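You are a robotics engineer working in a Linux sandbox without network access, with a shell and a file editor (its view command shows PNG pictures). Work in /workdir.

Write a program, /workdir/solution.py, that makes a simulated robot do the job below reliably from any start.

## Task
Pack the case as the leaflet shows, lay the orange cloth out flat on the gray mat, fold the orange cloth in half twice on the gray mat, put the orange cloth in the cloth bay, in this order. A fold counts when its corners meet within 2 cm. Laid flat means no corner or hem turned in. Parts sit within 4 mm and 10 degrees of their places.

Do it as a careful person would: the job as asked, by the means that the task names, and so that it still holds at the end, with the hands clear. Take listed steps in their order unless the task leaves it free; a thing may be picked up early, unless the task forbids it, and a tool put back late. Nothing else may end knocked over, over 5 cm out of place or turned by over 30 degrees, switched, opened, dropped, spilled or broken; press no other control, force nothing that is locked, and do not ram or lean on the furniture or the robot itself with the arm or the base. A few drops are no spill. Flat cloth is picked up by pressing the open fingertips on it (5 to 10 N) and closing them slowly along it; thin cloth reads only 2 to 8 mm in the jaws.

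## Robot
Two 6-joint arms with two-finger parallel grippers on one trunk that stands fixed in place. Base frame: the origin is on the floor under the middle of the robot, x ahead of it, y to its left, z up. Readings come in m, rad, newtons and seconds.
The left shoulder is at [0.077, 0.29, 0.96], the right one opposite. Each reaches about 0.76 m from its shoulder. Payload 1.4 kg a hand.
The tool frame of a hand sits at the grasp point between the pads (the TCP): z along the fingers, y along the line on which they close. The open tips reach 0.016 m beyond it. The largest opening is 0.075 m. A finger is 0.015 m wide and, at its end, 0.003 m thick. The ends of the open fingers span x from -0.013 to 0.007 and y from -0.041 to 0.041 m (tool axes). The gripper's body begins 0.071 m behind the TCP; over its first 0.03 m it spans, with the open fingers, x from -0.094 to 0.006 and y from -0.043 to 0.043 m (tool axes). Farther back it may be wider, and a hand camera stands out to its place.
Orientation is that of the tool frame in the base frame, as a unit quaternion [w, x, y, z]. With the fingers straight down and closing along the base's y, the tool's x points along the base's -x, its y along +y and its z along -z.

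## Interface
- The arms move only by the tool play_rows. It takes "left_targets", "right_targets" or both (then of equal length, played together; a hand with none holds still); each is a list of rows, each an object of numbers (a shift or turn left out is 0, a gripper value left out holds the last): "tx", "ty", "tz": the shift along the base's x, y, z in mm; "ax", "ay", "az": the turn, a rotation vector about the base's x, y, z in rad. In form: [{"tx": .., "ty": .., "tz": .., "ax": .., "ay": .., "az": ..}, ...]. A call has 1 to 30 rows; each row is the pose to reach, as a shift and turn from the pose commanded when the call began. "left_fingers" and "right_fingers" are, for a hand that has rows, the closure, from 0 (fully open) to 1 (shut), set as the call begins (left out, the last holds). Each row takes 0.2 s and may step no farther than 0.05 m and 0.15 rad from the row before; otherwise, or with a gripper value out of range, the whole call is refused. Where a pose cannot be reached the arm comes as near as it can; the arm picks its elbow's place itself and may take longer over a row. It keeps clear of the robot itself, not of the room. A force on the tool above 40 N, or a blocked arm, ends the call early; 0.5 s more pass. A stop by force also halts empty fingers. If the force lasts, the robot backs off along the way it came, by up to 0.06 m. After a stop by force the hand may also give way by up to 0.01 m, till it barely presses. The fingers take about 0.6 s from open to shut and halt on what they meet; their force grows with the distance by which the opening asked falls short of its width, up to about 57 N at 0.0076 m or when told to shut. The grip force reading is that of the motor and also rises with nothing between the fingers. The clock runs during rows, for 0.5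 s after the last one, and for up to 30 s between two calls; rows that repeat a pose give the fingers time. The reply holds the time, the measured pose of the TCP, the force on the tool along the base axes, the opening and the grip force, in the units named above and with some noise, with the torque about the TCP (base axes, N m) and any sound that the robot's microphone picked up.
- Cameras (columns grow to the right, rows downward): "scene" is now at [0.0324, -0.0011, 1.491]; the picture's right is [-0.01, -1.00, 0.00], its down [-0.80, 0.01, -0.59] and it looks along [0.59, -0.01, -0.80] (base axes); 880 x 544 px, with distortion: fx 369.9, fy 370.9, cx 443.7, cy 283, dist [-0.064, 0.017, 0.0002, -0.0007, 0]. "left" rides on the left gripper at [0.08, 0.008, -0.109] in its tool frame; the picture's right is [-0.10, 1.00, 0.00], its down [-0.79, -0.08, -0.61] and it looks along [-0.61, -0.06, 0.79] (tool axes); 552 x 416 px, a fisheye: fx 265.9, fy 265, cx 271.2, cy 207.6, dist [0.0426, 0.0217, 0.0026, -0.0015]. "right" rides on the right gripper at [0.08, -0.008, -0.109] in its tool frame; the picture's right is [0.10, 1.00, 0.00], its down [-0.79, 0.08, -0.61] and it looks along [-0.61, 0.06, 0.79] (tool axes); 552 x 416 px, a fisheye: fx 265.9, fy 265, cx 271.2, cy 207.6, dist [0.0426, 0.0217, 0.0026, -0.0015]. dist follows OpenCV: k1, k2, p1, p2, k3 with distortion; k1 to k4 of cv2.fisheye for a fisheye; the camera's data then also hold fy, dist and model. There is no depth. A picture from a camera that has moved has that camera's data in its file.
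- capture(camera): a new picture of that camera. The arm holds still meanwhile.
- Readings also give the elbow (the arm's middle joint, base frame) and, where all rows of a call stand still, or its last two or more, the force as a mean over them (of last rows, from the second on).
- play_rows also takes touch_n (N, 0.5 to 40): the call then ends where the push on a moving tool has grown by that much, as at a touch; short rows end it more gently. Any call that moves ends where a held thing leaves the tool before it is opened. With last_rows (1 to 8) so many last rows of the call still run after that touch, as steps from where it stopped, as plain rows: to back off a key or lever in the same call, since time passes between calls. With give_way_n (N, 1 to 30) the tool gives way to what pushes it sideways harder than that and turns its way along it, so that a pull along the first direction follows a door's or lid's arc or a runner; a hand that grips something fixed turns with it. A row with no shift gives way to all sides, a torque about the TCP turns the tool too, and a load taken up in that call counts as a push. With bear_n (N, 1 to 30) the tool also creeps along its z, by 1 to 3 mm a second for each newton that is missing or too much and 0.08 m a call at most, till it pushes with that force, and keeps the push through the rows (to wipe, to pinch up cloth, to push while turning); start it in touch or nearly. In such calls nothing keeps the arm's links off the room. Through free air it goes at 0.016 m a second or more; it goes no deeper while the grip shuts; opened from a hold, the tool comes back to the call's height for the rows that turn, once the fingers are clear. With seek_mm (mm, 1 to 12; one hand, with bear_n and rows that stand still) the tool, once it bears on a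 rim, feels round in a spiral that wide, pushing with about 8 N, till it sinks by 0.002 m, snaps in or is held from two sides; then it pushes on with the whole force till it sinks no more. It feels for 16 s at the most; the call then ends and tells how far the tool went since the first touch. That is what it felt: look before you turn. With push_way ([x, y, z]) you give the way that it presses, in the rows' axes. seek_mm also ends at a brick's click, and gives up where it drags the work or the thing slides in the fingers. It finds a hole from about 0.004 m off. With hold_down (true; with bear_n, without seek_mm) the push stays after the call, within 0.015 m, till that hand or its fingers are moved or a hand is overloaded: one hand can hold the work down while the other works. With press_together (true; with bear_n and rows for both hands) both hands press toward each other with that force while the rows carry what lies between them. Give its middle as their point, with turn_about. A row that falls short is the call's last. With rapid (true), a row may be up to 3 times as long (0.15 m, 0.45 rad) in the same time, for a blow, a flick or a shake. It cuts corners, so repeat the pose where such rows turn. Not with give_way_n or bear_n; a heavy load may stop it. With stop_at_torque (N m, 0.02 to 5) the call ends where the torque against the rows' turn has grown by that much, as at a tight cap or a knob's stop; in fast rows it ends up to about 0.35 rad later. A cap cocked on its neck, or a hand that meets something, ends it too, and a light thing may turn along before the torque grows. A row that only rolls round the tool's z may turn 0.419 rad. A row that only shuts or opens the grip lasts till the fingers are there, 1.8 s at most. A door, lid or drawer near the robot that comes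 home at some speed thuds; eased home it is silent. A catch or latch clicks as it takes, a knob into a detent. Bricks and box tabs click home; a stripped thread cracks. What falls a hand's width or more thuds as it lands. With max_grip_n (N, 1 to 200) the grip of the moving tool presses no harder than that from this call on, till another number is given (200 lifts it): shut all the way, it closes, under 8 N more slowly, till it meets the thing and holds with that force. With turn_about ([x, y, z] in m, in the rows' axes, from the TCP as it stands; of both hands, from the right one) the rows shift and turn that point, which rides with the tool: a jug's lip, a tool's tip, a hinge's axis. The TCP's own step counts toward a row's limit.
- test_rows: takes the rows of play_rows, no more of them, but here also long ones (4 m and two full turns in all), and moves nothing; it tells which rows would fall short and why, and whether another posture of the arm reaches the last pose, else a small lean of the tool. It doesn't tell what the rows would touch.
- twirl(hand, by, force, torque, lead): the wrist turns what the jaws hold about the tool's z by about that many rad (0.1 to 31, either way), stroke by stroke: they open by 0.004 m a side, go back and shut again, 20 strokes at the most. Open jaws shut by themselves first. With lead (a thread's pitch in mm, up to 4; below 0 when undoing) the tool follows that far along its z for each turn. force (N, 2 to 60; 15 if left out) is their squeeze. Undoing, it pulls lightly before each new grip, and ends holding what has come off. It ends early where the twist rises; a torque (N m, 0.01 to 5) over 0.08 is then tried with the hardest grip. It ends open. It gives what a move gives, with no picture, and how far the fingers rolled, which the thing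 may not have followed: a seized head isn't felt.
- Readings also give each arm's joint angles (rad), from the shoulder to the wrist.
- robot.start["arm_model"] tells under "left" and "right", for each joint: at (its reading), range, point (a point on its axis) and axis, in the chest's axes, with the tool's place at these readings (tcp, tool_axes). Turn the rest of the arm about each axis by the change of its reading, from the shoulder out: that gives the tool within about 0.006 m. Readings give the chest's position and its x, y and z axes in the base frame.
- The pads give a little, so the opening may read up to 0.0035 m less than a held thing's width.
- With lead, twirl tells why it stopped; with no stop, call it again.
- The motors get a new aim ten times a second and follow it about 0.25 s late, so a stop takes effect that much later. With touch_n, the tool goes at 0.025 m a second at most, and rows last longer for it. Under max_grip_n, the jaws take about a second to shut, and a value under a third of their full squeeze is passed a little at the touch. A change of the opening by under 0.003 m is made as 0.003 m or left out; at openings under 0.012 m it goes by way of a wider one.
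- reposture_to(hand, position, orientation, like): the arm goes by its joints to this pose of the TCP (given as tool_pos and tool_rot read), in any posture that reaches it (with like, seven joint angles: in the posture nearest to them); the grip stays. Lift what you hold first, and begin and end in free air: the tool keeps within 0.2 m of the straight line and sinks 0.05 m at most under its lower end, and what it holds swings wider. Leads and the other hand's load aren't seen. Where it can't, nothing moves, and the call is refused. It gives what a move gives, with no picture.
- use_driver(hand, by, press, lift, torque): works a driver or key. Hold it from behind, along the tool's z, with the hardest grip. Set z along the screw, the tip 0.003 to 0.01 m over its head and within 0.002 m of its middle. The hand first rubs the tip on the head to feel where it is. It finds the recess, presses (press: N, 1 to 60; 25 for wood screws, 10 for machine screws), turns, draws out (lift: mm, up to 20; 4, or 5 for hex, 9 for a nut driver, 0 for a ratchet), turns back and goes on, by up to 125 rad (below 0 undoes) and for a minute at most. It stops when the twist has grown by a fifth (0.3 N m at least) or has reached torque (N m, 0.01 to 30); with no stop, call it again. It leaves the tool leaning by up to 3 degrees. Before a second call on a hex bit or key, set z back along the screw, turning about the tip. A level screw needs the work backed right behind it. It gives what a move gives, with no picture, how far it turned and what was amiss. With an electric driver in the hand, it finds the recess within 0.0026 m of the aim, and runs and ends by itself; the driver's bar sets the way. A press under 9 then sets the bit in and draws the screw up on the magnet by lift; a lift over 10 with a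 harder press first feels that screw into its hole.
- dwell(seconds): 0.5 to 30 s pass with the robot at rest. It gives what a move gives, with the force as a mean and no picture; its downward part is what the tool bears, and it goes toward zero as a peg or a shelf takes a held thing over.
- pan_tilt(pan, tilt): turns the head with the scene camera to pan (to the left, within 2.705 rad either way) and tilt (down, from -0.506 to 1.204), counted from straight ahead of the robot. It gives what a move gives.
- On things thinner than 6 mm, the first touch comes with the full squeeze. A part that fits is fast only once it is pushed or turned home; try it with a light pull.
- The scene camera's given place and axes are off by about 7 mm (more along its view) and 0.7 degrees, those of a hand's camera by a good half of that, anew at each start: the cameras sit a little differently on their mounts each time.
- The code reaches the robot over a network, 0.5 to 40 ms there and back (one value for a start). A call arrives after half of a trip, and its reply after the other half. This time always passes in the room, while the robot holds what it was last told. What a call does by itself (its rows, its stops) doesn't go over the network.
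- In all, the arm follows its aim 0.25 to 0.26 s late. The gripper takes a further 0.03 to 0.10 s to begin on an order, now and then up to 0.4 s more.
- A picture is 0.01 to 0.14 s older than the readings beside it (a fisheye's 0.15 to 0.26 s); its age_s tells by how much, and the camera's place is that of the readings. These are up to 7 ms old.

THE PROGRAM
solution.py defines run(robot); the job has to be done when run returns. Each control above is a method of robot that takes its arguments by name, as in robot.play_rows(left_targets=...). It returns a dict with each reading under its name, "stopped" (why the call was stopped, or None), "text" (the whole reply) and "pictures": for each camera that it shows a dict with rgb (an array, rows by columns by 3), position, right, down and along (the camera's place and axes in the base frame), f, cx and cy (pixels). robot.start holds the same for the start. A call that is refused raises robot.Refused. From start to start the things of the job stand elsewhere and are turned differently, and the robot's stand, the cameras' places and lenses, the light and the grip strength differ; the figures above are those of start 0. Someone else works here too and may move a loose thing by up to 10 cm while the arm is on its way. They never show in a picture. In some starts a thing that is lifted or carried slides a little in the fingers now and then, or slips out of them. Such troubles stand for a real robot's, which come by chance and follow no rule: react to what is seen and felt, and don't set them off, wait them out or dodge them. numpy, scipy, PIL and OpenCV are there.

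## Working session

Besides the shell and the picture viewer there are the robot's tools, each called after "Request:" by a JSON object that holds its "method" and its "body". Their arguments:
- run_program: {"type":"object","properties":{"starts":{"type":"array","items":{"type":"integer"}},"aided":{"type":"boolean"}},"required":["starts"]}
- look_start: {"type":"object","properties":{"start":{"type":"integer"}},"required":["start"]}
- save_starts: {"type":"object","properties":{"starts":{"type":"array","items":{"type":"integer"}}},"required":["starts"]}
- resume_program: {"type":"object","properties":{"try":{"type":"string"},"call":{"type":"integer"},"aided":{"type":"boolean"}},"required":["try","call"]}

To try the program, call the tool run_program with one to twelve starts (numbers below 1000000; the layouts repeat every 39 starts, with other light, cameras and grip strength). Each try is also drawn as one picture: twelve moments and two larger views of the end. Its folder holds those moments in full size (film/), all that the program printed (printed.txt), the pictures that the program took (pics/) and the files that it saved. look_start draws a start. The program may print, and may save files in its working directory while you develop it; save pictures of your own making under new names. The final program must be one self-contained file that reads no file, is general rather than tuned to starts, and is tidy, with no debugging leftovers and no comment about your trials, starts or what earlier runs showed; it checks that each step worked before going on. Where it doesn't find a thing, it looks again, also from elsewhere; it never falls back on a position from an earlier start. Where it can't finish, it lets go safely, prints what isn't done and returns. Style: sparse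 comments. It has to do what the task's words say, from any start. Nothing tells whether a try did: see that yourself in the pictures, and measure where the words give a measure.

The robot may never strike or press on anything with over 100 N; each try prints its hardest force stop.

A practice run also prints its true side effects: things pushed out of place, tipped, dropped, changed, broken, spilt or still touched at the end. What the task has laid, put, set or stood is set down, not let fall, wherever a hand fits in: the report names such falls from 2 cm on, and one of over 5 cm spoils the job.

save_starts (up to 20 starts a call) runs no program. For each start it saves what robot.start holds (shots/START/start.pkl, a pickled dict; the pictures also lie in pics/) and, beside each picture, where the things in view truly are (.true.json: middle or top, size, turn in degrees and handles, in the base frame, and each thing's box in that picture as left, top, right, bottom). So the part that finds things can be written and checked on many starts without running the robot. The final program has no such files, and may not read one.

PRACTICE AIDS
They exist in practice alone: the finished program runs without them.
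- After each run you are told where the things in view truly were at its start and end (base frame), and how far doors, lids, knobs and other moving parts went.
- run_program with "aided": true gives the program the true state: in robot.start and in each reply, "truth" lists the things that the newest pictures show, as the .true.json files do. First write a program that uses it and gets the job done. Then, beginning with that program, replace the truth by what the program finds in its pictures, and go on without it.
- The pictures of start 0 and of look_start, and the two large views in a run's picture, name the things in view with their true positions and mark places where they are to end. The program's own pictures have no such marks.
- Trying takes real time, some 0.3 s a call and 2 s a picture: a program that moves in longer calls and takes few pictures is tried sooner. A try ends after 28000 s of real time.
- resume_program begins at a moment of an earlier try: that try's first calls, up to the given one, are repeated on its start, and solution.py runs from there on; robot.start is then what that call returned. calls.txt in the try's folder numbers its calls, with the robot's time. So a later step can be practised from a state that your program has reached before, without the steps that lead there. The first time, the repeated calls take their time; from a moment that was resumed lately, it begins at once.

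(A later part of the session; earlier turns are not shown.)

```bash
cd /workdir; cat src/j_cloth.py; cat src/k_spread.py
```

```text
SIDE, FROM_HEM, FROM_SIDE = 0.265, 0.023, 0.012
EMPTY, FRICTION, PINCH_N, SWING_Z = 0.0006, 0.9, 7.0, 0.89


def curve(start, end, height, shape):
    """Points from the start to the end, by rows of the share of the way and the share of the height."""
    runs, heights = np.array(shape, float).T
    return start + np.outer(runs, end - start) + np.outer(heights * height, UP)


RISING = ((0, 0), (0, 0.12), (0.1, 0.4), (0.3, 0.7), (0.6, 0.95), (1, 1))
TRAILING = ((0, 1), (0, 0.91), (0.17, 0.82), (0.35, 0.71), (0.57, 0.53), (0.8, 0.32), (1.07, 0.11), (1.06, 0.08), (1, 0))
OVERTURNING = (*TRAILING[:6], (0.88, 0.24), (0.8, 0.15), (0.66, 0.06), (0.6, 0))
TURNING = ((0, 0), (0.08, 0.25), (0.24, 0.62), (0.42, 0.94), (0.58, 1), (0.74, 0.72), (0.9, 0.3), (1, 0))


class Grip:
    """Where to pinch a corner so that the ridge in the fingers runs along its hem to the next corner, or the last."""

    def __init__(self, corner, onward):
        self.along = unit(corner.inward + (1 if onward else -1) * np.cross(corner.inward, UP))
        self.into = unit(corner.inward - (1 if onward else -1) * np.cross(corner.inward, UP))
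        self.point = corner.point + FROM_HEM * self.into + FROM_SIDE * self.along


class Hands:
    """Both hands' ways with the cloth."""

    def __init__(self, rig, bodies):
        guard = np.mgrid[0.176:0.177, -0.44:0.441:0.011, TABLE_Z:0.9:0.012].reshape(3, -1).T
        self.rig, self.site, self.room = rig, rig.site, Room(rig.site, [guard, *bodies])
        self.arms = (rig.left, rig.right)
        self.mat = rig.site.poses["mat"][:3, 3] + TABLE_Z * UP
        self.outline, self.wary = None, True

    def rise(self, arm):
        """Lifts a hand straight till it is high enough to swing, and if need be toward the middle of its reach."""
        for height, aside in ((0.03, 0.0), (0.03, 0.5), (0.05, 0.4), (0.05, 0.4), (0.03, 1.0), (0.05, 0.4), (0.05, 0.0)):
            if arm.at[2] > SWING_Z:
                return
            with contextlib.suppress(Unfinished):
                easy = (arm.base + (0.3, -0.15 * arm.side, 0) - arm.at) * (1, 1, 0)
                self.rig.move(arm, [shifted(arm.T, height * (UP + aside * unit(easy)))], rest=1)
        if arm.at[2] < SWING_Z - 0.03:
            raise Unfinished("the %s hand can't be lifted" % arm.name)

    def stand_by(self, arms):
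        """Sends the hands to the sides of the mat, where their cameras look at it."""
        for arm in arms:
            self.rise(arm)
        grid = np.array(list(itertools.product((-0.9, -0.6, -0.3, 0, 0.3, 0.6, 0.9), LEANS, ROLLS)))
        cost = np.sum(((grid - (0, 0.6, 0)) / (0.6, 0.2, 0.7)) ** 2, 1)
        posts = [Stances(arm, vec(min(self.mat[0], 0.38), self.mat[1] + 0.28 * arm.side, 1.0),
                         grid - (arm.side * np.pi / 2, 0, 0), cost) for arm in arms]
        if goals := {post.arm: post.T[0] for post in posts if norm(post.arm.at - post.T[0, :3, 3]) > 0.03}:
            self.rig.go(goals, OPEN)

    def survey(self):
        """The cloth's outline; unless it lies on the mat, with the arms out of the way and from more than one side."""
        self.rig.face(self.mat - (0, 0.06, 0))
        self.outline = Outline(self.rig.scene(), self.site)
        for aside in (-0.3, 0.15):
            if not self.outline.on_mat(0.05):
                self.rig.park(self.arms)
                self.rig.face(self.mat + (0, aside, 0))
                self.outline = max(self.outline, Outline(self.rig.scene(), self.site), key=lambda outline: outline.area)
        self.truth = true_cloth(self.rig)  # DEV
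        log('area %.3f' % (self.outline.area / SIDE ** 2), ' '.join('%s(%d,%d a%d f%.1f)' % ('x' if self.truth is None or self.truth[0] is None or (d := np.linalg.norm((self.truth[0] - c.point)[:, :2], axis=1)).min() > 0.01 else d.argmin(), *(c.point - self.mat)[:2] * 1000, np.degrees(c.angle), c.flaw) for c in self.outline.corners), (sides_of(q) * 1000).astype(int) if (q := self.outline.quad()) else '')  # DEV
        return self.outline

    def look_from_the_sides(self):
        self.stand_by(self.arms)
        self.outline.compare([Outline(self.rig.look(arm), self.site) for arm in self.arms])
        log('parallax', [int(c.parallax * 1000) for c in self.outline.corners])  # DEV

    @staticmethod
    def check(stopped):
        if stopped:
            raise Setback(stopped)

    def bear(self, handling, k, steps, opening=None, push=0.0):
        """Presses down near one of the points, by steps of a shift for each hand and a force."""
        self.rig.play({arm: [pressing(arm, handling.pose(arm, k, shifts.get(arm, 0) - 0.002 * UP), push - newtons * UP)
                             for shifts, newtons in steps] for arm in handling.arms}, opening, free=False)

    def glide(self, routes, newtons, pinning=()):
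        """Slides the pressing fingers through their poses, pushing ahead by what friction holds them back."""
        counts, paths = np.max([self.rig.counts(poses, 0.009) for poses in routes.values()], 0), {}
        for arm, poses in routes.items():
            rows = [(nudged(T, share * gap(T, on)), unit(gap(T, on)[:3])) for T, on, count in zip(poses, poses[1:], counts)
                    for share in np.arange(1, count + 1) / count]
            force = PINCH_N + 1 if arm in pinning else newtons
            paths[arm] = [pressing(arm, shifted(T, -0.002 * UP), force * (FRICTION * way - UP))
                          for T, way in rows + [rows[-1], rows[-1], (poses[-1], 0.0)]]
        self.rig.play(paths, free=False)
        for a, poses in routes.items(): log('  slid', a.name, (gap(poses[0], a.T)[:3] * 1000).round(), (gap(poses[0], poses[-1])[:3] * 1000).round(), a.force)  # DEV

    def slide(self, handling, k, shifts, newtons=3.0):
        routes = {arm: [handling.pose(arm, k), handling.pose(arm, k, shift)] for arm, shift in shifts.items()}
        self.glide(routes, newtons, handling.helpers)
        handling.shift(shifts)

    def come_down(self, handling):
        """Goes down to the first points, unless the cloth no longer lies there as it was seen."""
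        rig, arms = self.rig, handling.arms
        self.check(not handling.feasible and "the cloth is out of reach")
        log('press', [(a.name, ((handling.routes[a][0] - self.mat) * 1000).astype(int)[:2].tolist(), handling.angles[a][0].round(2).tolist(), handling.angles[a][-1].round(2).tolist()) for a in arms], 'cost', handling.cost)  # DEV
        if idle := [arm for arm in self.arms if arm not in arms and arm.at[0] > 0.15]:
            rig.park(idle)
        self.check(rig.go(handling.above(self.room, 0, 0.17, 0.06), {arm: handling.opening * (arm not in handling.helpers) for arm in arms}))
        self.check(rig.play(rig.lines({arm: [T] for arm, T in handling.above(self.room, 0, 0.09).items()}, 0.03, 1)))
        change = max(self.outline.mismatch(rig.look(arm), handling.routes[arm][0], 0.05) for arm in arms)
        log('  change', change)  # DEV
        self.wary = not self.wary or change < 0.3
        self.check(not self.wary and "the cloth was moved")
        self.check(rig.play(rig.lines({arm: [handling.pose(arm, 0, height * UP) for height in (0.03, 0.012, 0.005)]
                                       for arm in arms}, 0.03, 1)))

    def press(self, handling, newtons):
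        self.come_down(handling)
        self.bear(handling, 0, [({}, newtons * share) for share in (0, 0.5, 1, 1)])
        for a in handling.arms: log('  pressed', a.name, 'miss', (gap(handling.pose(a, 0), a.T) * 1000).round(1)[:3], 'F', a.force)  # DEV
        peek(self, 'pressed', handling.arms)  # DEV

    def pinch(self, handling):
        """Takes up a ridge of the top layer."""
        self.press(handling, PINCH_N)
        self.bear(handling, 0, [({}, PINCH_N)], 0.0)
        self.test_grip(handling, {})

    def plough(self, handling, thickness, push, pinned=None, thickest=OPEN):
        """Takes up all the layers at a side: the outer finger, skimming the mat, closes on the inner one at the first point.

        If a point is to be pinned, the other hand bears on it meanwhile, so that the layers don't slide on each other."""
        arm, wide, inward = handling.arms[0], handling.opening, handling.into
        self.check(not handling.feasible and "the cloth is out of reach")
        openings = np.r_[np.linspace(wide, 0.0125, round((wide - 0.0125) / 0.009) + 1), 0]
        stance = handling.angles[arm][0]
        rolls = lowering(stance[0], -inward) * thickness / np.maximum(openings - 0.0015, 0.012)
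        stance[2] = rolls[0]
        if pinned is not None:
            handling.assist(self.room, next(other for other in self.arms if other is not arm), pinned)
        handling.shift({arm: -wide / 2 * inward})
        self.press(handling, PINCH_N)
        own = handling.only(arm)
        for opening, stance[2] in zip(openings[1:], rolls[1:]):
            self.bear(own, 0, [({arm: (wide - opening) / 2 * inward}, PINCH_N)], opening, push * inward)
            peek(self, 'closing', handling.arms)  # DEV
        handling.shift({arm: wide / 2 * inward})
        for helper in handling.helpers:
            peek(self, 'held', handling.arms)  # DEV
            self.withdraw(handling.only(helper))
        handling.arms = [arm]
        self.test_grip(handling, {arm: -inward}, thickest)

    def test_grip(self, handling, outward, thickest=OPEN):
        self.rig.play(self.rig.lines(handling.poses([0], 0.001 * UP), rest=1), free=False)
        for a in handling.arms: log('  shut', a.name, a.width, a.squeeze)  # DEV
        peek(self, 'shut', handling.arms)  # DEV
        if not all(EMPTY < arm.width < thickest for arm in handling.arms):
            self.open_out(handling, 0, outward)
            self.withdraw(handling, 0)
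            raise Setback("the cloth was not pinched")

    def carry(self, handling, first=1, last=None, step=0.025, free=True):
        """Follows the routes; after a stop, from the next point on."""
        last = handling.count - 1 if last is None else last
        self.check(not handling.feasible and "the way is out of reach")
        for _ in range(3):
            stopped = self.rig.play(self.rig.lines(handling.poses(range(first, last + 1)), step, 1), free=free)
            for a in handling.arms: log('  carried', a.name, a.width, a.squeeze, 'miss', (gap(handling.pose(a, last), a.T) * 1000).round(1)[:3], 'F', a.force)  # DEV
            if not stopped:
                return
            nearest = np.argmin(sum(np.linalg.norm(handling.routes[arm] - arm.at, axis=1) for arm in handling.arms))
            first = int(np.clip(nearest + 1, first, last))
        raise Setback(stopped)

    def land(self, handling, k, newtons):
        """Presses down on what lies under one of the points."""
        for arm in handling.arms:
            point, roll = handling.routes[arm][k], handling.angles[arm][k, 2]
            handling.shift({arm: (self.site.floor(point) + arm.width / 2 * abs(np.sin(roll)) - point[2]) * UP})
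        self.bear(handling, k, [({}, 0), ({}, newtons)])

    def open_out(self, handling, k, outward, newtons=3.0):
        """Bears down and opens so that the outer fingers alone move, which draws the ridges flat."""
        self.land(handling, k, newtons)
        shifts = {arm: way * handling.opening / 2 for arm, way in outward.items()}
        for share in (0.5, 1):
            self.bear(handling, k, [({arm: shift * share for arm, shift in shifts.items()}, newtons)], handling.opening * share)
        handling.shift(shifts)
        peek(self, 'opened', handling.arms)  # DEV

    def sweep(self, handling):
        """Lets go of a hem that was turned over, stands the fingers up around its flap and strokes that out."""
        (arm,), rig = handling.arms, self.rig
        ahead, rolled = unit(handling.slides[arm] * (1, 1, 0)), handling.pose(arm, -1)
        aside = rolled[:3, 1] * np.sign(rolled[2, 1]) * (abs(rolled[2, 1]) > 0.2)
        for opening in (0.012, 0.024):
            rig.play(rig.lines({arm: [shifted(rolled, opening / 2 * aside)]}), opening, free=False)
        peek(self, 'let go', handling.arms)  # DEV
        handling.angles[arm][-1, 2] = 0.0
        rig.play(rig.lines({arm: [handling.pose(arm, -1, 0.004 * ahead * norm(aside) + 0.001 * UP)]}, rest=1), free=False)
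        peek(self, 'upright', handling.arms)  # DEV
        handling.shift(handling.slides)
        self.carry(handling, handling.count - 1, step=0.01)
        peek(self, 'swept', handling.arms)  # DEV

    def withdraw(self, handling, k=-1):
        rig, arms = self.rig, handling.arms
        near, far = handling.above(self.room, k, 0.09), handling.above(self.room, k, 0.17, 0.06)
        rig.play(rig.lines({arm: [handling.pose(arm, k, 0.03 * UP), near[arm], far[arm]] for arm in arms}))
        self.stand_by(arms)

    def clear(self):
        """From wherever they stand, the hands set down what they hold and go back."""
        rig = self.rig
        if holding := [arm for arm in self.arms if EMPTY < arm.width < 0.009]:
            with contextlib.suppress(Unfinished):
                rig.play(rig.lines({arm: [shifted(arm.T, min(self.site.floor(arm.at) + 0.035 - arm.at[2], 0) * UP)]
                                    for arm in holding}))
            rig.hold(holding, JAWS)
        self.stand_by(self.arms)


SPAN = SIDE - 2 * FROM_SIDE - 0.01
SQUARE = SIDE / 2 * np.array([(-1, -1, 0), (1, -1, 0), (1, 1, 0), (-1, 1, 0)])


class Spreader:
    """Lays the cloth out flat on the mat."""

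    def __init__(self, hands):
        self.hands, self.rig, self.room = hands, hands.rig, hands.room
        x, y = hands.mat[0], np.clip(0.065, hands.mat[1] - 0.045, hands.mat[1] + 0.05)
        near = max(0.26, x - 0.145)
        self.courses = {1: (vec(min(x + 0.19, near + 0.3), y, TABLE_Z), vec(near, y, TABLE_Z)),
                        -1: (vec(max(0.2, x - 0.21), y, TABLE_Z), vec(min(x + 0.125, 0.51), y, TABLE_Z))}
        nearest = np.clip(x - 0.15, 0.235, 0.28) + SIDE / 2
        self.bounds = (vec(nearest, max(y - 0.015, hands.mat[1] - 0.045), TABLE_Z),
                       vec(nearest + 0.008, min(y + 0.015, hands.mat[1] + 0.055), TABLE_Z))
        self.chance = np.random.default_rng(0)
        self.tucks, self.areas = 0, []
        self.begin()

    def begin(self, shunned=(), doubt=0.0, drawn=None):
        """Notes that the cloth lies anew: at which points not to take it next, and which corner was drawn into reach."""
        self.shunned, self.doubt, self.drawn, self.brushed, self.pulls = shunned, doubt, drawn, [], []

    def dragging(self, grip, goal, partner):
        """One hand presses on a corner and slides it over the table, till its hem points to another place."""
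        shares = np.linspace(0, 1, 4)
        turns = shares * wrap(heading_of(partner - goal) - heading_of(grip.along))
        route = np.linspace(grip.point + 0.005 * (grip.along - grip.into), goal, 4)
        return min((Handling(self.room, {arm: route}, {arm: heading_of(route[1] - arm.base) - turns[-1] / 2 + np.pi / 2},
                             {arm: turns}, opening=0.014, slack=0.6, rolls=(0,)) for arm in self.hands.arms),
                   key=lambda handling: handling.cost)

    def drag(self, handling):
        self.hands.press(handling, 4.0)
        self.hands.glide(handling.poses(range(handling.count)), 4.0)
        self.begin(drawn=handling.drawn)
        self.hands.withdraw(handling)

    def lifting(self, left, right, over):
        """Both hands take a corner each and lift the cloth, to lay it with the same face up at these corners or turned over."""
        grips = dict(zip(self.hands.arms, (left, right)))
        ahead = vec(np.sign(np.cross(left.along, left.into)[2]), 0, 0)
        span = min(norm(left.point - right.point), SPAN - 0.012)
        start, end = self.courses[-ahead[0] if over else ahead[0]]
        way = curve(start, end, SIDE - 0.002, OVERTURNING if over else TRAILING)
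        routes, turns = {}, {}
        for arm, grip in grips.items():
            beside = vec(0, arm.side * span / 2, 0)
            routes[arm] = [*curve(grip.point, 0.7 * start + 0.3 * end + beside, SIDE * 1.04, RISING),
                           0.4 * start + 0.6 * end + beside + 0.12 * UP, way[-1] + beside + (0, 0.01 * arm.side, 0) - 0.015 * ahead]
            turns[arm] = vec(0, 0, 0.25, 0.6, 0.9, 1, 1, 1) * wrap(-arm.side * np.pi / 2 - heading_of(grip.along))
        handling = Handling(self.room, routes, {arm: heading_of(grip.into) for arm, grip in grips.items()}, turns, slack=0.3)
        handling.ahead, handling.way, handling.over = ahead, way, over
        return handling

    def stretch(self, handling):
        """Moves the hands apart till the hem hangs straight, or the cloth holds them back; returns their span."""
        rig, (left, right) = self.rig, handling.arms
        span = norm(handling.routes[left][5] - handling.routes[right][5])
        for wider in np.linspace(span, SPAN, 2 + int((SPAN - span) / 0.014))[1:]:
            poses = {arm: handling.pose(arm, 5, (0, arm.side * (wider - span) / 2, 0)) for arm in handling.arms}
            stopped = rig.play(rig.lines({arm: [T] for arm, T in poses.items()}, rest=1), free=False)
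            behind = sum(arm.side * (apply(poses[arm], NIB) - apply(arm.T, NIB))[1] for arm in handling.arms)
            if stopped or behind > 0.009 or min(left.width, right.width) < EMPTY:
                log('   stretch', wider, 'behind', behind, left.width, right.width)  # DEV
                return wider - behind
        return SPAN

    def lay(self, lift):
        hands, arms = self.hands, lift.arms
        hands.pinch(lift)
        hands.carry(lift, 1, 5, 0.03)
        span = max(self.stretch(lift), 0.21)
        peek(hands, 'hanging')  # DEV
        routes, rest = {}, {}
        for arm in arms:
            beside = vec(0, arm.side * (span / 2 - 0.001), 0.002)
            routes[arm] = [lift.routes[arm][5] * (1, 0, 1) + (0, lift.way[0, 1] + beside[1], 0), *(lift.way + beside)]
            rest[arm] = np.full(len(routes[arm]), lift.angles[arm][0, 0] + lift.turns[arm][5] - lift.angles[arm][5, 0])
        down = Handling(self.room, routes, turns=rest, held={arm: lift.angles[arm][5] for arm in arms},
                        slides={arm: -0.022 * lift.ahead for arm in arms})
        log('down', down.cost, [down.angles[a][[1, -1]].round(2).tolist() for a in down.arms] if np.isfinite(down.cost) else '')  # DEV
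        hands.carry(down, 1, 1, free=span > SPAN - 0.005)
        hands.carry(down, 2, step=0.04, free=False)
        peek(hands, 'landed')  # DEV
        hands.open_out(down, -1, {arm: -lift.ahead for arm in arms})
        hands.slide(down, -1, {arm: -0.003 * lift.ahead + (0, 0.004 * arm.side, 0) for arm in arms})
        self.begin([route[-1] + 0.06 * lift.ahead * lift.over for route in down.routes.values()], 4.0 if lift.over else 1.0)
        hands.withdraw(down)

    def fetching(self, arm, point, into):
        """One hand lifts the cloth at a point and trails it across the mat."""
        middle, ahead = vec(min(self.hands.mat[0], 0.38), self.hands.mat[1], TABLE_Z + 0.002), vec(0, arm.side, 0)
        start, end = middle - 0.09 * ahead, middle + 0.15 * ahead
        route = [*curve(vec(*point[:2], self.hands.site.floor(point)), start, 0.28, RISING), *curve(start, end, 0.28, TRAILING)[3:]]
        turns = np.clip(np.arange(len(route)) / 4 - 0.25, 0, 1) * wrap(heading_of(-ahead) - heading_of(into))
        return Handling(self.room, {arm: route}, {arm: heading_of(into)}, {arm: turns}, slides={arm: 0.015 * ahead})

    def fetch(self, outline, corners):
        """Shakes the cloth up, or brings it back to the mat: by the first of these corners in reach, else by its middle."""
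        holds = [(grip.point, grip.into) for corner in corners for grip in (Grip(corner, True), Grip(corner, False))]
        for point, into in holds + [(point, towards(turn)) for point in outline.thickest() for turn in (0, np.pi / 2)]:
            fetch = min((self.fetching(arm, point, into) for arm in self.hands.arms), key=lambda handling: handling.cost)
            if fetch.feasible:
                log('DO fetch', fetch.cost)  # DEV
                self.hands.pinch(fetch)
                self.hands.carry(fetch, step=0.03)
                self.hands.open_out(fetch, -1, {arm: unit(slide) for arm, slide in fetch.slides.items()})
                self.begin(drawn=((0, 1), fetch.routes[fetch.arms[0]][-1]))
                self.hands.withdraw(fetch)
                return
        raise Setback("the cloth is not seen or out of reach")

    def stroking(self, outline, crease, way):
        """One hand strokes outward over a crease while the other, if there is room for it, pins the cloth behind."""
        start, heading = crease - way - 0.014 * unit(way), heading_of(way)
        pins = [start - reach * towards(heading + turn) for reach in (0.15, 0.11) for turn in (0, -0.5, 0.5, -0.9, 0.9)]

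        def plan(arm, pinned):
            closings = {arm: heading} | {helper: heading_of(pin - helper.base) + np.pi / 2 for helper, pin in pinned.items()}
            stroke = Handling(self.room, {arm: [start]} | {helper: [pin] for helper, pin in pinned.items()}, closings,
                              slides={arm: crease + way - start}, opening=0.0, slack=1.2)
            stroke.helpers = list(pinned)
            return stroke

        alone = {arm: stroke for arm in self.hands.arms if (stroke := plan(arm, {})).cost < 6}
        both = (plan(arm, {helper: pin}) for pin in filter(outline.covers, pins)
                for arm, helper in itertools.permutations(self.hands.arms)
                if arm in alone and (pin - start)[1] * arm.side < 0.02)
        return next((stroke for stroke in itertools.islice(both, 6) if stroke.cost < 6),
                    min(alone.values(), key=lambda stroke: stroke.cost, default=None))

    def brush(self, outline):
        """Turns out a corner or hem that may be turned in on top; tells whether there was one."""
        for crease, way in outline.tucks() if self.tucks else ():
            if all(norm(crease - point) > 0.08 for point in self.brushed):
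                self.brushed.append(crease)
                stroke = self.stroking(outline, crease, way)
                log('BRUSH', (crease - self.hands.mat)[:2], way, stroke.cost if stroke else 'inf', stroke and len(stroke.helpers))  # DEV
                if stroke:
                    self.hands.press(stroke, 2.5)
                    self.hands.slide(stroke, 0, {arm: stroke.slides.get(arm, 0.0) for arm in stroke.arms}, 2.5)
                    peek(self.hands, 'stroked', stroke.arms)  # DEV
                    self.hands.withdraw(stroke)
                    return True
        return False

    def misses(self, quad):
        """The way from each corner to its place in the nearest square that lies on the mat and in easy reach."""
        points = np.array([corner.point for corner in quad])
        own = points - points.mean(0)
        turn = np.arctan2(np.cross(SQUARE, own)[:, 2].sum(), dot(SQUARE, own).sum())
        return np.clip(points.mean(0), *self.bounds) + SQUARE @ rot_z(np.clip(turn, -0.05, 0.05)).T - points

    def smoothing(self, pulls):
        """Both hands press on a corner each and slide it by a shift."""
        options = []
        for arms in (self.hands.arms, self.hands.arms[::-1]):
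            chosen = {arm: pulls[arms.index(arm)] for arm in self.hands.arms}
            points = {arm: corner.point + 0.018 * corner.inward for arm, (corner, _) in chosen.items()}
            options.append(Handling(self.room, {arm: [point] for arm, point in points.items()},
                                    {arm: heading_of(point - arm.base) + np.pi / 2 for arm, point in points.items()},
                                    slides={arm: shift for arm, (_, shift) in chosen.items()}, opening=0.012, slack=1.5))
        log('   smoothing', [round(h.cost, 1) for h in options])  # DEV
        return min(options, key=lambda handling: handling.cost)

    def smooth(self, outline, needed):
        """Draws the side that gains the most by it taut and toward its place; tells whether any was worth it."""
        quad = outline.open_quad()
        if not quad or any(corner.flaw > 3 for corner in quad) or any(ear.blunt > 0.012 for ear in outline.ears()):
            return False
        misses, options = self.misses(quad), []
        if len(self.pulls) > 5 or (len(self.pulls) > 1 and norm(misses) > 0.8 * self.pulls[-2]):
            return False
        for k in range(4):
            along = unit(quad[k].point - quad[k - 1].point)
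            outward, shifts = np.cross(along, UP), misses[[k - 1, k]]
            gain = (shifts[1] - shifts[0]) @ along + 0.5 * np.maximum(shifts @ outward - 0.004, 0).sum()
            shifts = shifts - np.outer(np.minimum(shifts @ outward, 0), outward) + np.outer((-0.0015, 0.0015), along)
            options.append((gain, list(zip((quad[k - 1], quad[k]), shifts))))
        log('gains', [int(g * 1000) for g, _ in options], (misses[:, :2] * 1000).astype(int).tolist())  # DEV
        for gain, pulls in sorted(options, key=lambda option: -option[0]):
            if gain > (0.003 if needed else 0.009 + 0.0015 * len(self.pulls)) and (handling := self.smoothing(pulls)).feasible:
                self.pulls.append(norm(misses))
                self.hands.press(handling, 3.0)
                self.hands.slide(handling, 0, handling.slides)
                self.hands.withdraw(handling)
                return True
        return False

    def pairs(self, outline):
        """Pairs of corners that may be the ends of one hem, the likeliest first, each with its doubt."""
        shunned = [(point, self.doubt) for point in self.shunned] + [(ear.tip, 3.0) for ear in outline.ears()]
        if (quad := outline.quad()) and outline.area > 0.7 * SIDE ** 2:
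            short = sides_of(quad) < SIDE - SLACK
            shunned += [(quad[k].point, 3.0) for k in range(4) if short[k] and short[k - 1] and short.sum() == 2]
        hems = {}
        for k in range(4) if (quad := outline.open_quad()) else ():
            sides, pair = np.roll(sides_of(quad), -k), (quad[k], quad[k - 3])
            hems[pair] = np.clip((sides[1::2].min() - sides[::2].min()) / 0.01, -2, 2) + outline.strays(*pair) / 0.008 - 1
        ranked = [(pair[0].doubt + pair[1].doubt + abs(outline.along(*pair) - 0.25) / 0.035 + hems.get(pair, 0)
                   + sum(doubt for point, doubt in shunned for corner in pair if norm(corner.point - point) < 0.05)
                   - (4 if self.drawn and any(norm(pair[k].point - self.drawn[1]) < 0.05 for k in self.drawn[0]) else 0), *pair)
                  for pair in itertools.permutations(outline.corners, 2)
                  if 0.07 < norm(pair[0].point - pair[1].point) < 1.45 * SIDE]
        return sorted(ranked, key=lambda pair: pair[0])

    def rearrange(self, outline):
        """Lifts and lays the cloth by its likeliest hem, or first draws that hem within reach of both hands.

        A corner or hem that stays turned in after that lies underneath with a set crease; turning the cloth over brings it up."""
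        self.hands.look_from_the_sides()
        self.tucks = self.tucks + 1 if outline.tucks() else 0
        over = self.tucks > 0 and self.tucks % 2 == 0
        self.areas = [*self.areas[-2:], outline.area / SIDE ** 2]
        stalled = len(self.areas) == 3 and np.ptp(self.areas) < 0.07 and (not self.tucks or self.tucks > 6)
        best, pairs = (np.inf, None), [] if stalled else self.pairs(outline)[:4]
        log('pairs', [(round(float(d), 1), outline.corners.index(a), outline.corners.index(b)) for d, a, b in pairs])  # DEV
        for doubt, first, second in pairs:
            if doubt >= best[0]:
                break
            grips = Grip(first, True), Grip(second, False)
            lift = min(self.lifting(*grips, over), self.lifting(*grips[::-1], over), key=lambda handling: handling.cost)
            log('  lift', lift.cost)  # DEV
            options = [(doubt + 0.1 * lift.cost, self.lay, lift)]
            if lift.cost > 4 and outline.area < 0.6 * SIDE ** 2:
                k = int(np.argmin([grip.point[1] for grip in grips]))
                left = grips[1 - k].point
                goal = vec(np.clip(left[0] + 0.06, 0.3, 0.43), max(min(left[1] - 0.22, 0.02), self.hands.mat[1] - 0.16), TABLE_Z)
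                if norm(goal - grips[k].point) > 0.05:
                    drag = self.dragging(grips[k], goal, left)
                    drag.drawn = (k,), goal
                    options.append((doubt + (1.2 if self.drawn else 0.4) + 0.02 * drag.cost, self.drag, drag))
            best = min(best, *options, key=lambda option: option[0])
        if best[1] is None:
            self.areas = []
            self.fetch(outline, sorted(outline.corners, key=lambda corner: corner.doubt + self.chance.uniform(0, 1)))
        else:
            log('DO', best[1].__name__, best[0], 'OVER' * over)  # DEV
            best[1](best[2])


def is_flat(outline):
    quad = outline.quad()
    return bool(quad and outline.area > 0.93 * SIDE ** 2 and sides_of(quad).min() > SIDE - SLACK
                and all(corner.flaw < SOUND for corner in quad) and outline.on_mat(0.006))
```

```bash
cd /workdir; cat src/i_outline.py; cat src/h_pinch.py
```

```text
SOUND, SLACK = 1.6, 0.017


def line_through(points):
    """The middle of some points, the way in which they run from first to last, and how far they stray from it."""
    middle = points.mean(0)
    _, spreads, axes = np.linalg.svd(points - middle, full_matrices=False)
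    return middle, axes[0] * np.sign(axes[0] @ (points[-1] - points[0])), spreads[1] / np.sqrt(len(points))


def crossing(first, second):
    steps = np.linalg.lstsq(np.c_[first[1], -second[1]], second[0] - first[0], rcond=None)[0]
    return first[0] + steps[0] * first[1]


class Corner:
    """A point of an outline, with the straight sides that meet there; flaw is low for a corner of the hem."""

    def __init__(self, rim, index, steps=np.arange(6, 34)):
        self.index, self.tip, self.parallax = index, rim[index], 0.0
        lines = [line_through(rim.take(index + way * steps, 0, mode="wrap")) for way in (-1, 1)]
        self.sides = [line[1] for line in lines]
        self.inward = unit(sum(self.sides))
        self.angle = float(np.arccos(np.clip(self.sides[0] @ self.sides[1], -1, 1)))
        self.apex = crossing(*lines)
        self.blunt = norm(self.apex - self.tip)
        self.point = self.apex if self.blunt < 0.006 else self.tip
        self.flaw = abs(self.angle - np.pi / 2) / 0.35 + max(self.blunt - 0.003, 0) / 0.004 + sum(
            line[2] for line in lines) / 0.002

    @property
    def doubt(self):
        return min(self.flaw, 6.0) + max(self.parallax - 0.007, 0) / 0.005


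def orange_in(view, site, xs, ys, z):
    """Which points of a level plane the view shows as cloth, and which it shows at all."""
    shade, seen = from_above(view, shades(view, site), z, xs, ys)
    orange = seen & (shade[..., 1] > 0.33) & (shade[..., 2] < 0.1 - 0.6 * shade[..., 1])
    orange = cv2.morphologyEx(orange.astype(np.uint8), cv2.MORPH_OPEN, np.ones((3, 3)))
    return cv2.morphologyEx(orange, cv2.MORPH_CLOSE, np.ones((5, 5))) > 0, seen


def polygon_area(points):
    return float(np.sum(np.cross(points, np.roll(points, -1, 0))[:, 2]) / 2)


class Outline:
    """The cloth's rim on a level plane, as a view shows it: points a millimetre apart, anticlockwise."""

    def __init__(self, view, site, z=TABLE_Z):
        middle = site.poses["mat"][:3, 3]
        self.xs, self.ys = middle[0] + np.arange(-0.26, 0.3, 0.001), middle[1] + np.arange(-0.56, 0.44, 0.001)
        self.site, self.z = site, z
        self.orange, seen = orange_in(view, site, self.xs, self.ys, z + 0.001)
        self.free = ndimage.minimum_filter(seen, 25, mode="constant")
        found = max(cv2.findContours(self.orange.astype(np.uint8), cv2.RETR_EXTERNAL, cv2.CHAIN_APPROX_NONE)[0],
                    key=cv2.contourArea, default=np.zeros((1, 1, 2), np.int32))
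        self.area, self.corners, self.rim = cv2.contourArea(found) * 1e-6, [], np.zeros((1, 3))
        if self.area < 0.002:
            return
        cells = found[:, 0, ::-1]
        rim = np.c_[self.xs[cells[:, 0]], self.ys[cells[:, 1]], np.full(len(cells), z)]
        rim = ndimage.gaussian_filter1d(rim, 1.0, 0, mode="wrap")
        rim = np.vstack([rim, rim[:1]])[::1 if polygon_area(rim) > 0 else -1]
        along = np.r_[0, np.cumsum(np.linalg.norm(np.diff(rim, axis=0), axis=1))]
        self.rim = np.column_stack([np.interp(np.arange(0, along[-1], 0.001), along, rim[:, k]) for k in range(3)])
        self.middle = self.rim.mean(0)  # DEV
        back, on = (unit(np.roll(self.rim, way * 16, 0) - self.rim) for way in (1, -1))
        sharp = np.where(np.cross(on, back)[:, 2] > 0, dot(back, on), -1)
        peaks = (sharp == ndimage.maximum_filter1d(sharp, 25, mode="wrap")) & (sharp > -0.8)
        self.corners = [Corner(self.rim, index) for index in np.flatnonzero(peaks & self.free[self._cells(self.rim)])]

    def compare(self, others):
        """Notes how far each corner lies from its like in the other outlines; that grows with its height."""
        for corner in self.corners:
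            corner.parallax = min([min([norm(corner.tip - like.tip) for like in other.corners
                                        if like.inward @ corner.inward > 0.6] + [0.025])
                                   for other in others if other.free[self._cells(corner.tip)]], default=0.012)

    def _cells(self, points):
        cells = np.round((points[..., :2] - (self.xs[0], self.ys[0])) / 0.001).astype(int)
        return np.clip(cells[..., 0], 0, len(self.xs) - 1), np.clip(cells[..., 1], 0, len(self.ys) - 1)

    def mismatch(self, view, point, reach):
        """The share of the plane near a point in which another view differs: there the cloth is raised, or has moved."""
        steps = np.arange(-reach, reach + 0.0005, 0.001)
        orange, seen = orange_in(view, self.site, point[0] + steps, point[1] + steps, self.z + 0.001)
        near = np.dstack(np.meshgrid(steps, steps, indexing="ij"))
        seen &= np.linalg.norm(near, axis=2) < reach
        return float(np.mean((orange != self.orange[self._cells(near + point[:2])])[seen])) if seen.mean() > 0.4 else 0.0

    def covers(self, point, margin=0.012):
        return bool(self.orange[self._cells(point)] and np.linalg.norm(self.rim - point, axis=1).min() > margin)

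    def on_mat(self, margin):
        return bool(self.site.within("mat", self.rim, MAT_HALF + margin).all())

    def thickest(self):
        """Points well inside the cloth, the farthest from its rim first."""
        depth = ndimage.distance_transform_edt(self.orange)[::10, ::10]
        cells = np.argwhere(depth > 12)
        cells = 10 * cells[np.argsort(-depth[depth > 12])]
        points = np.c_[self.xs[cells[:, 0]], self.ys[cells[:, 1]], np.full(len(cells), self.z)]
        return points[apart(points, 0.035, 6)] if len(points) else points

    def ears(self):
        """Where a cloth that lies open has a corner turned in: the middle of each crease, with the hems that point beyond it."""
        box, ears = cv2.boxPoints(cv2.minAreaRect(np.float32(self.rim[:, :2]))), []
        for way in box - box.mean(0) if self.area > max(0.6 * SIDE ** 2, 0.84 * cv2.contourArea(box)) else ():
            ear = Corner(self.rim, np.argmax(self.rim[:, :2] @ way), np.arange(45, 100))
            ear = Corner(self.rim, np.argmin(np.linalg.norm(self.rim - ear.apex, axis=1)), np.arange(45, 100))
            if (0.006 < (ear.tip - ear.apex) @ ear.inward < 0.05 and abs(ear.angle - np.pi / 2) < 0.45
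                    and not any(corner.flaw < SOUND and norm(corner.tip - ear.tip) < 0.025 for corner in self.corners)):
                ears.append(ear)
        return ears

    def strays(self, first, second):
        """How far the rim strays from the straight way from one corner on to another."""
        rim = np.roll(self.rim, -first.index, 0)[:(second.index - first.index) % len(self.rim)]
        return float(np.abs(np.cross(rim - first.point, unit(second.point - first.point))[:, 2]).max())

    def open_quad(self):
        """The corners of a cloth that lies all but open, or None."""
        quad = self.quad()
        return quad if quad and self.area > 0.78 * SIDE ** 2 and sides_of(quad).min() > SIDE - 0.05 else None

    def tucks(self):
        """Where the cloth may be turned in, as points on the crease and the ways from there to where its rim belongs.

        Each side of full length, the straightest first, tells where the hem opposite to it should lie."""
        tucks, quad = [(ear.tip, ear.apex - ear.tip) for ear in self.ears()], self.area > 0.7 * SIDE ** 2 and self.quad()
        strays = {k: self.strays(quad[k], quad[k - 3]) for k in range(4) if quad and abs(sides_of(quad)[k] - SIDE) < SLACK}
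        for k in sorted((k for k in strays if strays[k] < 0.014), key=strays.get):
            first, second, third, fourth = (corner.point for corner in quad[k:] + quad[:k])
            along = unit(second - first)
            across = SIDE * min(unit(fourth - first), unit(third - second), key=lambda way: abs(way @ along))
            for end in (first + across + 0.015 * along, second + across - 0.015 * along, (first + second) / 2 + across):
                crease = self.rim[np.argmin(np.linalg.norm(self.rim - end, axis=1))]
                if SLACK < norm(end - crease) < 0.085 and (end - crease) @ across > 0:
                    tucks.append((crease, end - crease))
        return tucks

    def along(self, first, second):
        """How far it is along the rim from one corner on to another."""
        return (second.index - first.index) % len(self.rim) / 1000

    def quad(self):
        """The four corners that span the most, anticlockwise from the near right one; None unless they span the whole."""
        corners = max(itertools.combinations(self.corners, 4), default=None,
                      key=lambda four: polygon_area(np.array([corner.point for corner in four])))
        if corners is None or abs(polygon_area(np.array([corner.point for corner in corners])) / self.area - 1) > 0.12:
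            return None
        first = int(np.argmin([corner.point[0] + corner.point[1] for corner in corners]))
        return corners[first:] + corners[:first]


def sides_of(quad):
    """The lengths of the right, far, left and near sides."""
    return np.array([norm(quad[k - 3].point - quad[k].point) for k in range(4)])


NIB, JAWS = vec(0.0, 0.0, 0.014), 0.03
STIFFNESS = vec(75, 75, 75, 15, 15, 15)
# The hand as balls (tool x, y, z, radius), and the arm's as shares of its links (link, share, radius).
HAND_BALLS = np.array([(x, y, -0.085, 0.026) for x in (-0.076, -0.044, -0.012) for y in (-0.032, 0.0, 0.032)]
                      + [(-0.044, 0, -0.135, 0.04), (-0.03, 0, -0.045, 0.038), (-0.008, 0, -0.008, 0.022),
                         (0.045, 0, -0.118, 0.01), (0.086, 0, -0.116, 0.016)])
ARM_BALLS = ((0, 0.3, 0.055), (0, 0.65, 0.055), (1, 0.0, 0.055), (1, 0.35, 0.045), (1, 0.7, 0.045), (2, 0.0, 0.05),
             (2, 1.0, 0.053))
RADII = np.r_[HAND_BALLS[:, 3], [ball[2] for ball in ARM_BALLS]].astype(np.float32)
LEANS, ROLLS = (-0.3, -0.15, 0.0, 0.15, 0.3, 0.45, 0.6, 0.72), (-0.5, -0.25, 0.0, 0.25, 0.5)


def heading_of(way):
    return float(np.arctan2(way[1], way[0]))


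def towards(angle):
    return vec(np.cos(angle), np.sin(angle), 0.0)


def nib_poses(point, angles):
    """For rows of yaw, lean and roll: the tool's poses that have the lowest edge of the shut fingertips at the point."""
    R = Rotation.from_euler("ZYX", np.reshape(angles, (-1, 3)) * (1, -1, -1)).as_matrix() @ DOWN
    T = np.tile(np.eye(4), (len(R), 1, 1))
    T[:, :3, :3] = R
    T[:, :3, 3] = point - R @ NIB - (R[:, 2] @ (FINGER_FACE[:2] - NIB).T).min(1)[:, None] * UP
    return T


def lowering(yaw, way):
    """The sign of the roll that lowers the finger on this side."""
    return np.sign(towards(yaw + np.pi / 2) @ way)


def balls_of(arm, T):
    """The middles of the balls that stand for the arm, for each of the tool's poses."""
    joints = arm.chain.postures(T)[2]
    links = [joints[:, k] * (1 - share) + joints[:, k + 1] * share for k, share, _ in ARM_BALLS]
    hand = HAND_BALLS[:, :3] @ T[:, :3, :3].transpose(0, 2, 1) + T[:, None, :3, 3]
    return np.concatenate([hand, np.stack(links, 1)], 1).astype(np.float32)


def arms_apart(first, second):
    """The least gap between two arms, for each pose of the one with each of the other."""
    a, b = first.reshape(-1, 3) - first[0, 0], second.reshape(-1, 3) - first[0, 0]
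    distance = np.sqrt(np.maximum(dot(a, a)[:, None] + dot(b, b) - 2 * a @ b.T, 0))
    return (distance.reshape(len(first), len(RADII), len(second), -1) - RADII[:, None, None] - RADII).min((1, 3))


class Stances:
    """The ways in which a hand can have its tips at a point and slide on: rows of yaw, lean and roll, each with a cost."""

    def __init__(self, arm, point, angles, cost, slide=None):
        self.arm, self.point, self.slides = arm, point, [np.zeros(3)] + ([] if slide is None else [slide])
        margin = np.min([self._margins(nib_poses(point + slide, angles)) for slide in self.slides], 0)
        cost = cost + 0.4 * (np.maximum(0.3 - margin, 0) / 0.25) ** 2
        keep = np.flatnonzero(margin > 0.07)
        keep = keep[np.argsort(cost[keep])][:120]
        self.angles, self.T, self.cost = angles[keep], nib_poses(point, angles)[keep], cost[keep]

    def _margins(self, T):
        q, bend, _ = self.arm.chain.postures(T)
        q, limits = q - self.arm.errors[:6], self.arm.chain.limits
        return np.minimum(np.minimum(q - limits[:, 0], limits[:, 1] - q).min(1), bend - 0.34)

    def sound(self, k, room, opening, rise):
        near, poses = room.around(self.point, 0.3), [shifted(self.T[k], slide) for slide in self.slides]
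        return (all(room.clearance(T, opening, near)[0] > 0.009 and room.over_case(T, opening) and self.arm.ease(T) > 0
                    for T in poses) and (not rise or self.arm.ease(shifted(poses[-1], rise * UP)) > -0.03))


def best_stances(choices, room, opening, rise=0.0):
    """The cheapest stance of each hand that keeps it clear of the room and the other arm, and the cost of them."""
    if not all(len(choice.cost) for choice in choices):
        return None, np.inf
    total = choices[0].cost[:, None] + (choices[1].cost if len(choices) > 1 else 0.0)
    if len(choices) > 1:
        apart = arms_apart(*(balls_of(choice.arm, choice.T) for choice in choices))
        total = np.where(apart > 0.02, total + (np.maximum(0.045 - apart, 0) / 0.02) ** 2, np.inf)
    while np.isfinite(total.min()):
        picks = np.unravel_index(np.argmin(total), total.shape)
        unsound = [n for n, choice in enumerate(choices) if not choice.sound(picks[n], room, opening, rise)]
        if not unsound:
            return [choice.angles[k] for choice, k in zip(choices, picks)], float(total.min())
        for n in unsound:
            np.moveaxis(total, n, 0)[picks[n]] = np.inf
    return None, np.inf


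class Handling:
    """How one or two hands pinch the cloth at the first of their points and carry it through the others.

    closings are the headings along which the fingers should close, turns how far the cloth has turned at each point;
    held gives the stances of hands that hold it already, slides how far they go on from the last point, and dips, for
    each point, toward which side and how far they should roll."""

    def __init__(self, room, routes, closings=None, turns=None, held=None, slides=None, opening=JAWS, slack=0.45,
                 rolls=ROLLS, dips=None):
        self.arms, self.opening, self.slides, self.cost = list(routes), opening, slides or {}, np.inf
        self.routes = {arm: np.array(route) for arm, route in routes.items()}
        self.count, self.helpers = len(self.routes[self.arms[0]]), []
        self.rolls, self.dips = np.array(rolls), np.zeros((self.count, 3)) if dips is None else dips
        self.turns = turns or {arm: np.zeros(self.count) for arm in self.arms}
        starts = [([held[arm] for arm in self.arms], 0.0)] if held else self._starts(room, closings, slack)
        for first, cost in starts:
            angles, cost = self._follow(room, first, cost)
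            if cost < self.cost:
                self.cost, self.angles = cost, {arm: np.array(angles)[:, n] for n, arm in enumerate(self.arms)}

    @property
    def feasible(self):
        return bool(np.isfinite(self.cost))

    def _starts(self, room, closings, slack):
        grid = np.array(list(itertools.product(np.linspace(-slack, slack, 7), LEANS, (0.0,))))
        cost = (grid[:, 0] / slack) ** 2 + (grid[:, 1] / 0.9) ** 2
        slides = self.slides if self.count == 1 else {}
        choices = [[Stances(arm, self.routes[arm][0], grid + (wrap(closings[arm] + turn), 0, 0), cost, slides.get(arm))
                    for turn in (-np.pi / 2, np.pi / 2)] for arm in self.arms]
        return sorted((best_stances(both, room, self.opening, 0.03) for both in itertools.product(*choices)),
                      key=lambda start: start[1])

    def _follow(self, room, first, total):
        angles = [first]
        for k in range(1, self.count):
            if total >= self.cost:
                return None, np.inf
            choices, last = [], k == self.count - 1
            for n, arm in enumerate(self.arms):
                yaw, before = first[n][0] + self.turns[arm][k], angles[-1][n]
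                wanted = vec(yaw, 0, towards(yaw + np.pi / 2) @ self.dips[k])
                steps = np.r_[-0.8, -0.4, -0.2, 0, 0.2, 0.4, 0.8, wanted[0] - before[0] + vec(-0.3, -0.15, 0, 0.15, 0.3)]
                options = np.array(list(itertools.product(before[0] + steps[np.abs(steps) < 1.1], LEANS, wanted[2] + self.rolls)))
                change = options - before - (self.turns[arm][k] - self.turns[arm][k - 1], 0, 0)
                cost = ((options - wanted) / ((0.25, 0.8, 0.1) if last else (0.8, 1.0, 0.7))) ** 2 + (change / 0.9) ** 2
                choices.append(Stances(arm, self.routes[arm][k], options, cost.sum(1), self.slides.get(arm) if last else None))
            picks, cost = best_stances(choices, room, self.opening if last else 0.0, 0.03 * last)
            angles.append(picks)
            total += cost * (1 if last else 1 / self.count)
        return angles, total

    def assist(self, room, arm, point):
        """Adds the other hand, to bear on a point while this one takes hold, if there is room for it."""
        grid = np.array(list(itertools.product(np.linspace(-0.9, 0.9, 7), LEANS, arm.side * vec(0.45, 0.6))))
        cost = np.sum((grid - arm.side * vec(0.6, 0, 0.6)) ** 2, 1)
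        choices = [Stances(own, self.routes[own][0], self.angles[own][:1], np.zeros(1)) for own in self.arms]
        picks = best_stances([*choices, Stances(arm, point, grid, cost)], room, self.opening, 0.03)[0]
        if picks:
            self.arms, self.helpers = [*self.arms, arm], [arm]
            self.routes[arm], self.angles[arm] = point[None], picks[-1][None]

    def only(self, arm):
        own = copy.copy(self)
        own.arms = [arm]
        return own

    def shift(self, shifts):
        for arm, shift in shifts.items():
            self.routes[arm] = self.routes[arm] + shift

    def pose(self, arm, k, shift=0.0):
        return nib_poses(self.routes[arm][k] + shift, self.angles[arm][k])[0]

    def poses(self, keys, shift=0.0):
        return {arm: [self.pose(arm, k, shift) for k in keys] for arm in self.arms}

    def above(self, room, k, height, back=0.0):
        """Poses over one of the points, drawn back toward the shoulders, turned as little as may be from those there."""
        grid = np.array(list(itertools.product((-0.3, 0, 0.3), LEANS, ROLLS)))
        choices = []
        for arm in self.arms:
            options = grid + (self.angles[arm][k][0], 0, 0)
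            way = (self.routes[arm][k] - arm.base) * (1, 1, 0)
            point = self.routes[arm][k] + height * UP - unit(way) * np.clip(norm(way) - 0.27, 0, back)
            choices.append(Stances(arm, point, options, np.sum((options - self.angles[arm][k]) ** 2, 1) / 0.2))
        picks = best_stances(choices, room, self.opening)[0] or [self.angles[arm][k] for arm in self.arms]
        return {choice.arm: nib_poses(choice.point, row)[0] for choice, row in zip(choices, picks)}


def pressing(arm, T, force):
    """Joint angles to command so that the tool at this pose pushes with that force."""
    q = arm.joints_for(T, arm.aimed)[0]
    return q + force @ arm.chain.forward(q)[1][:3] / STIFFNESS
```

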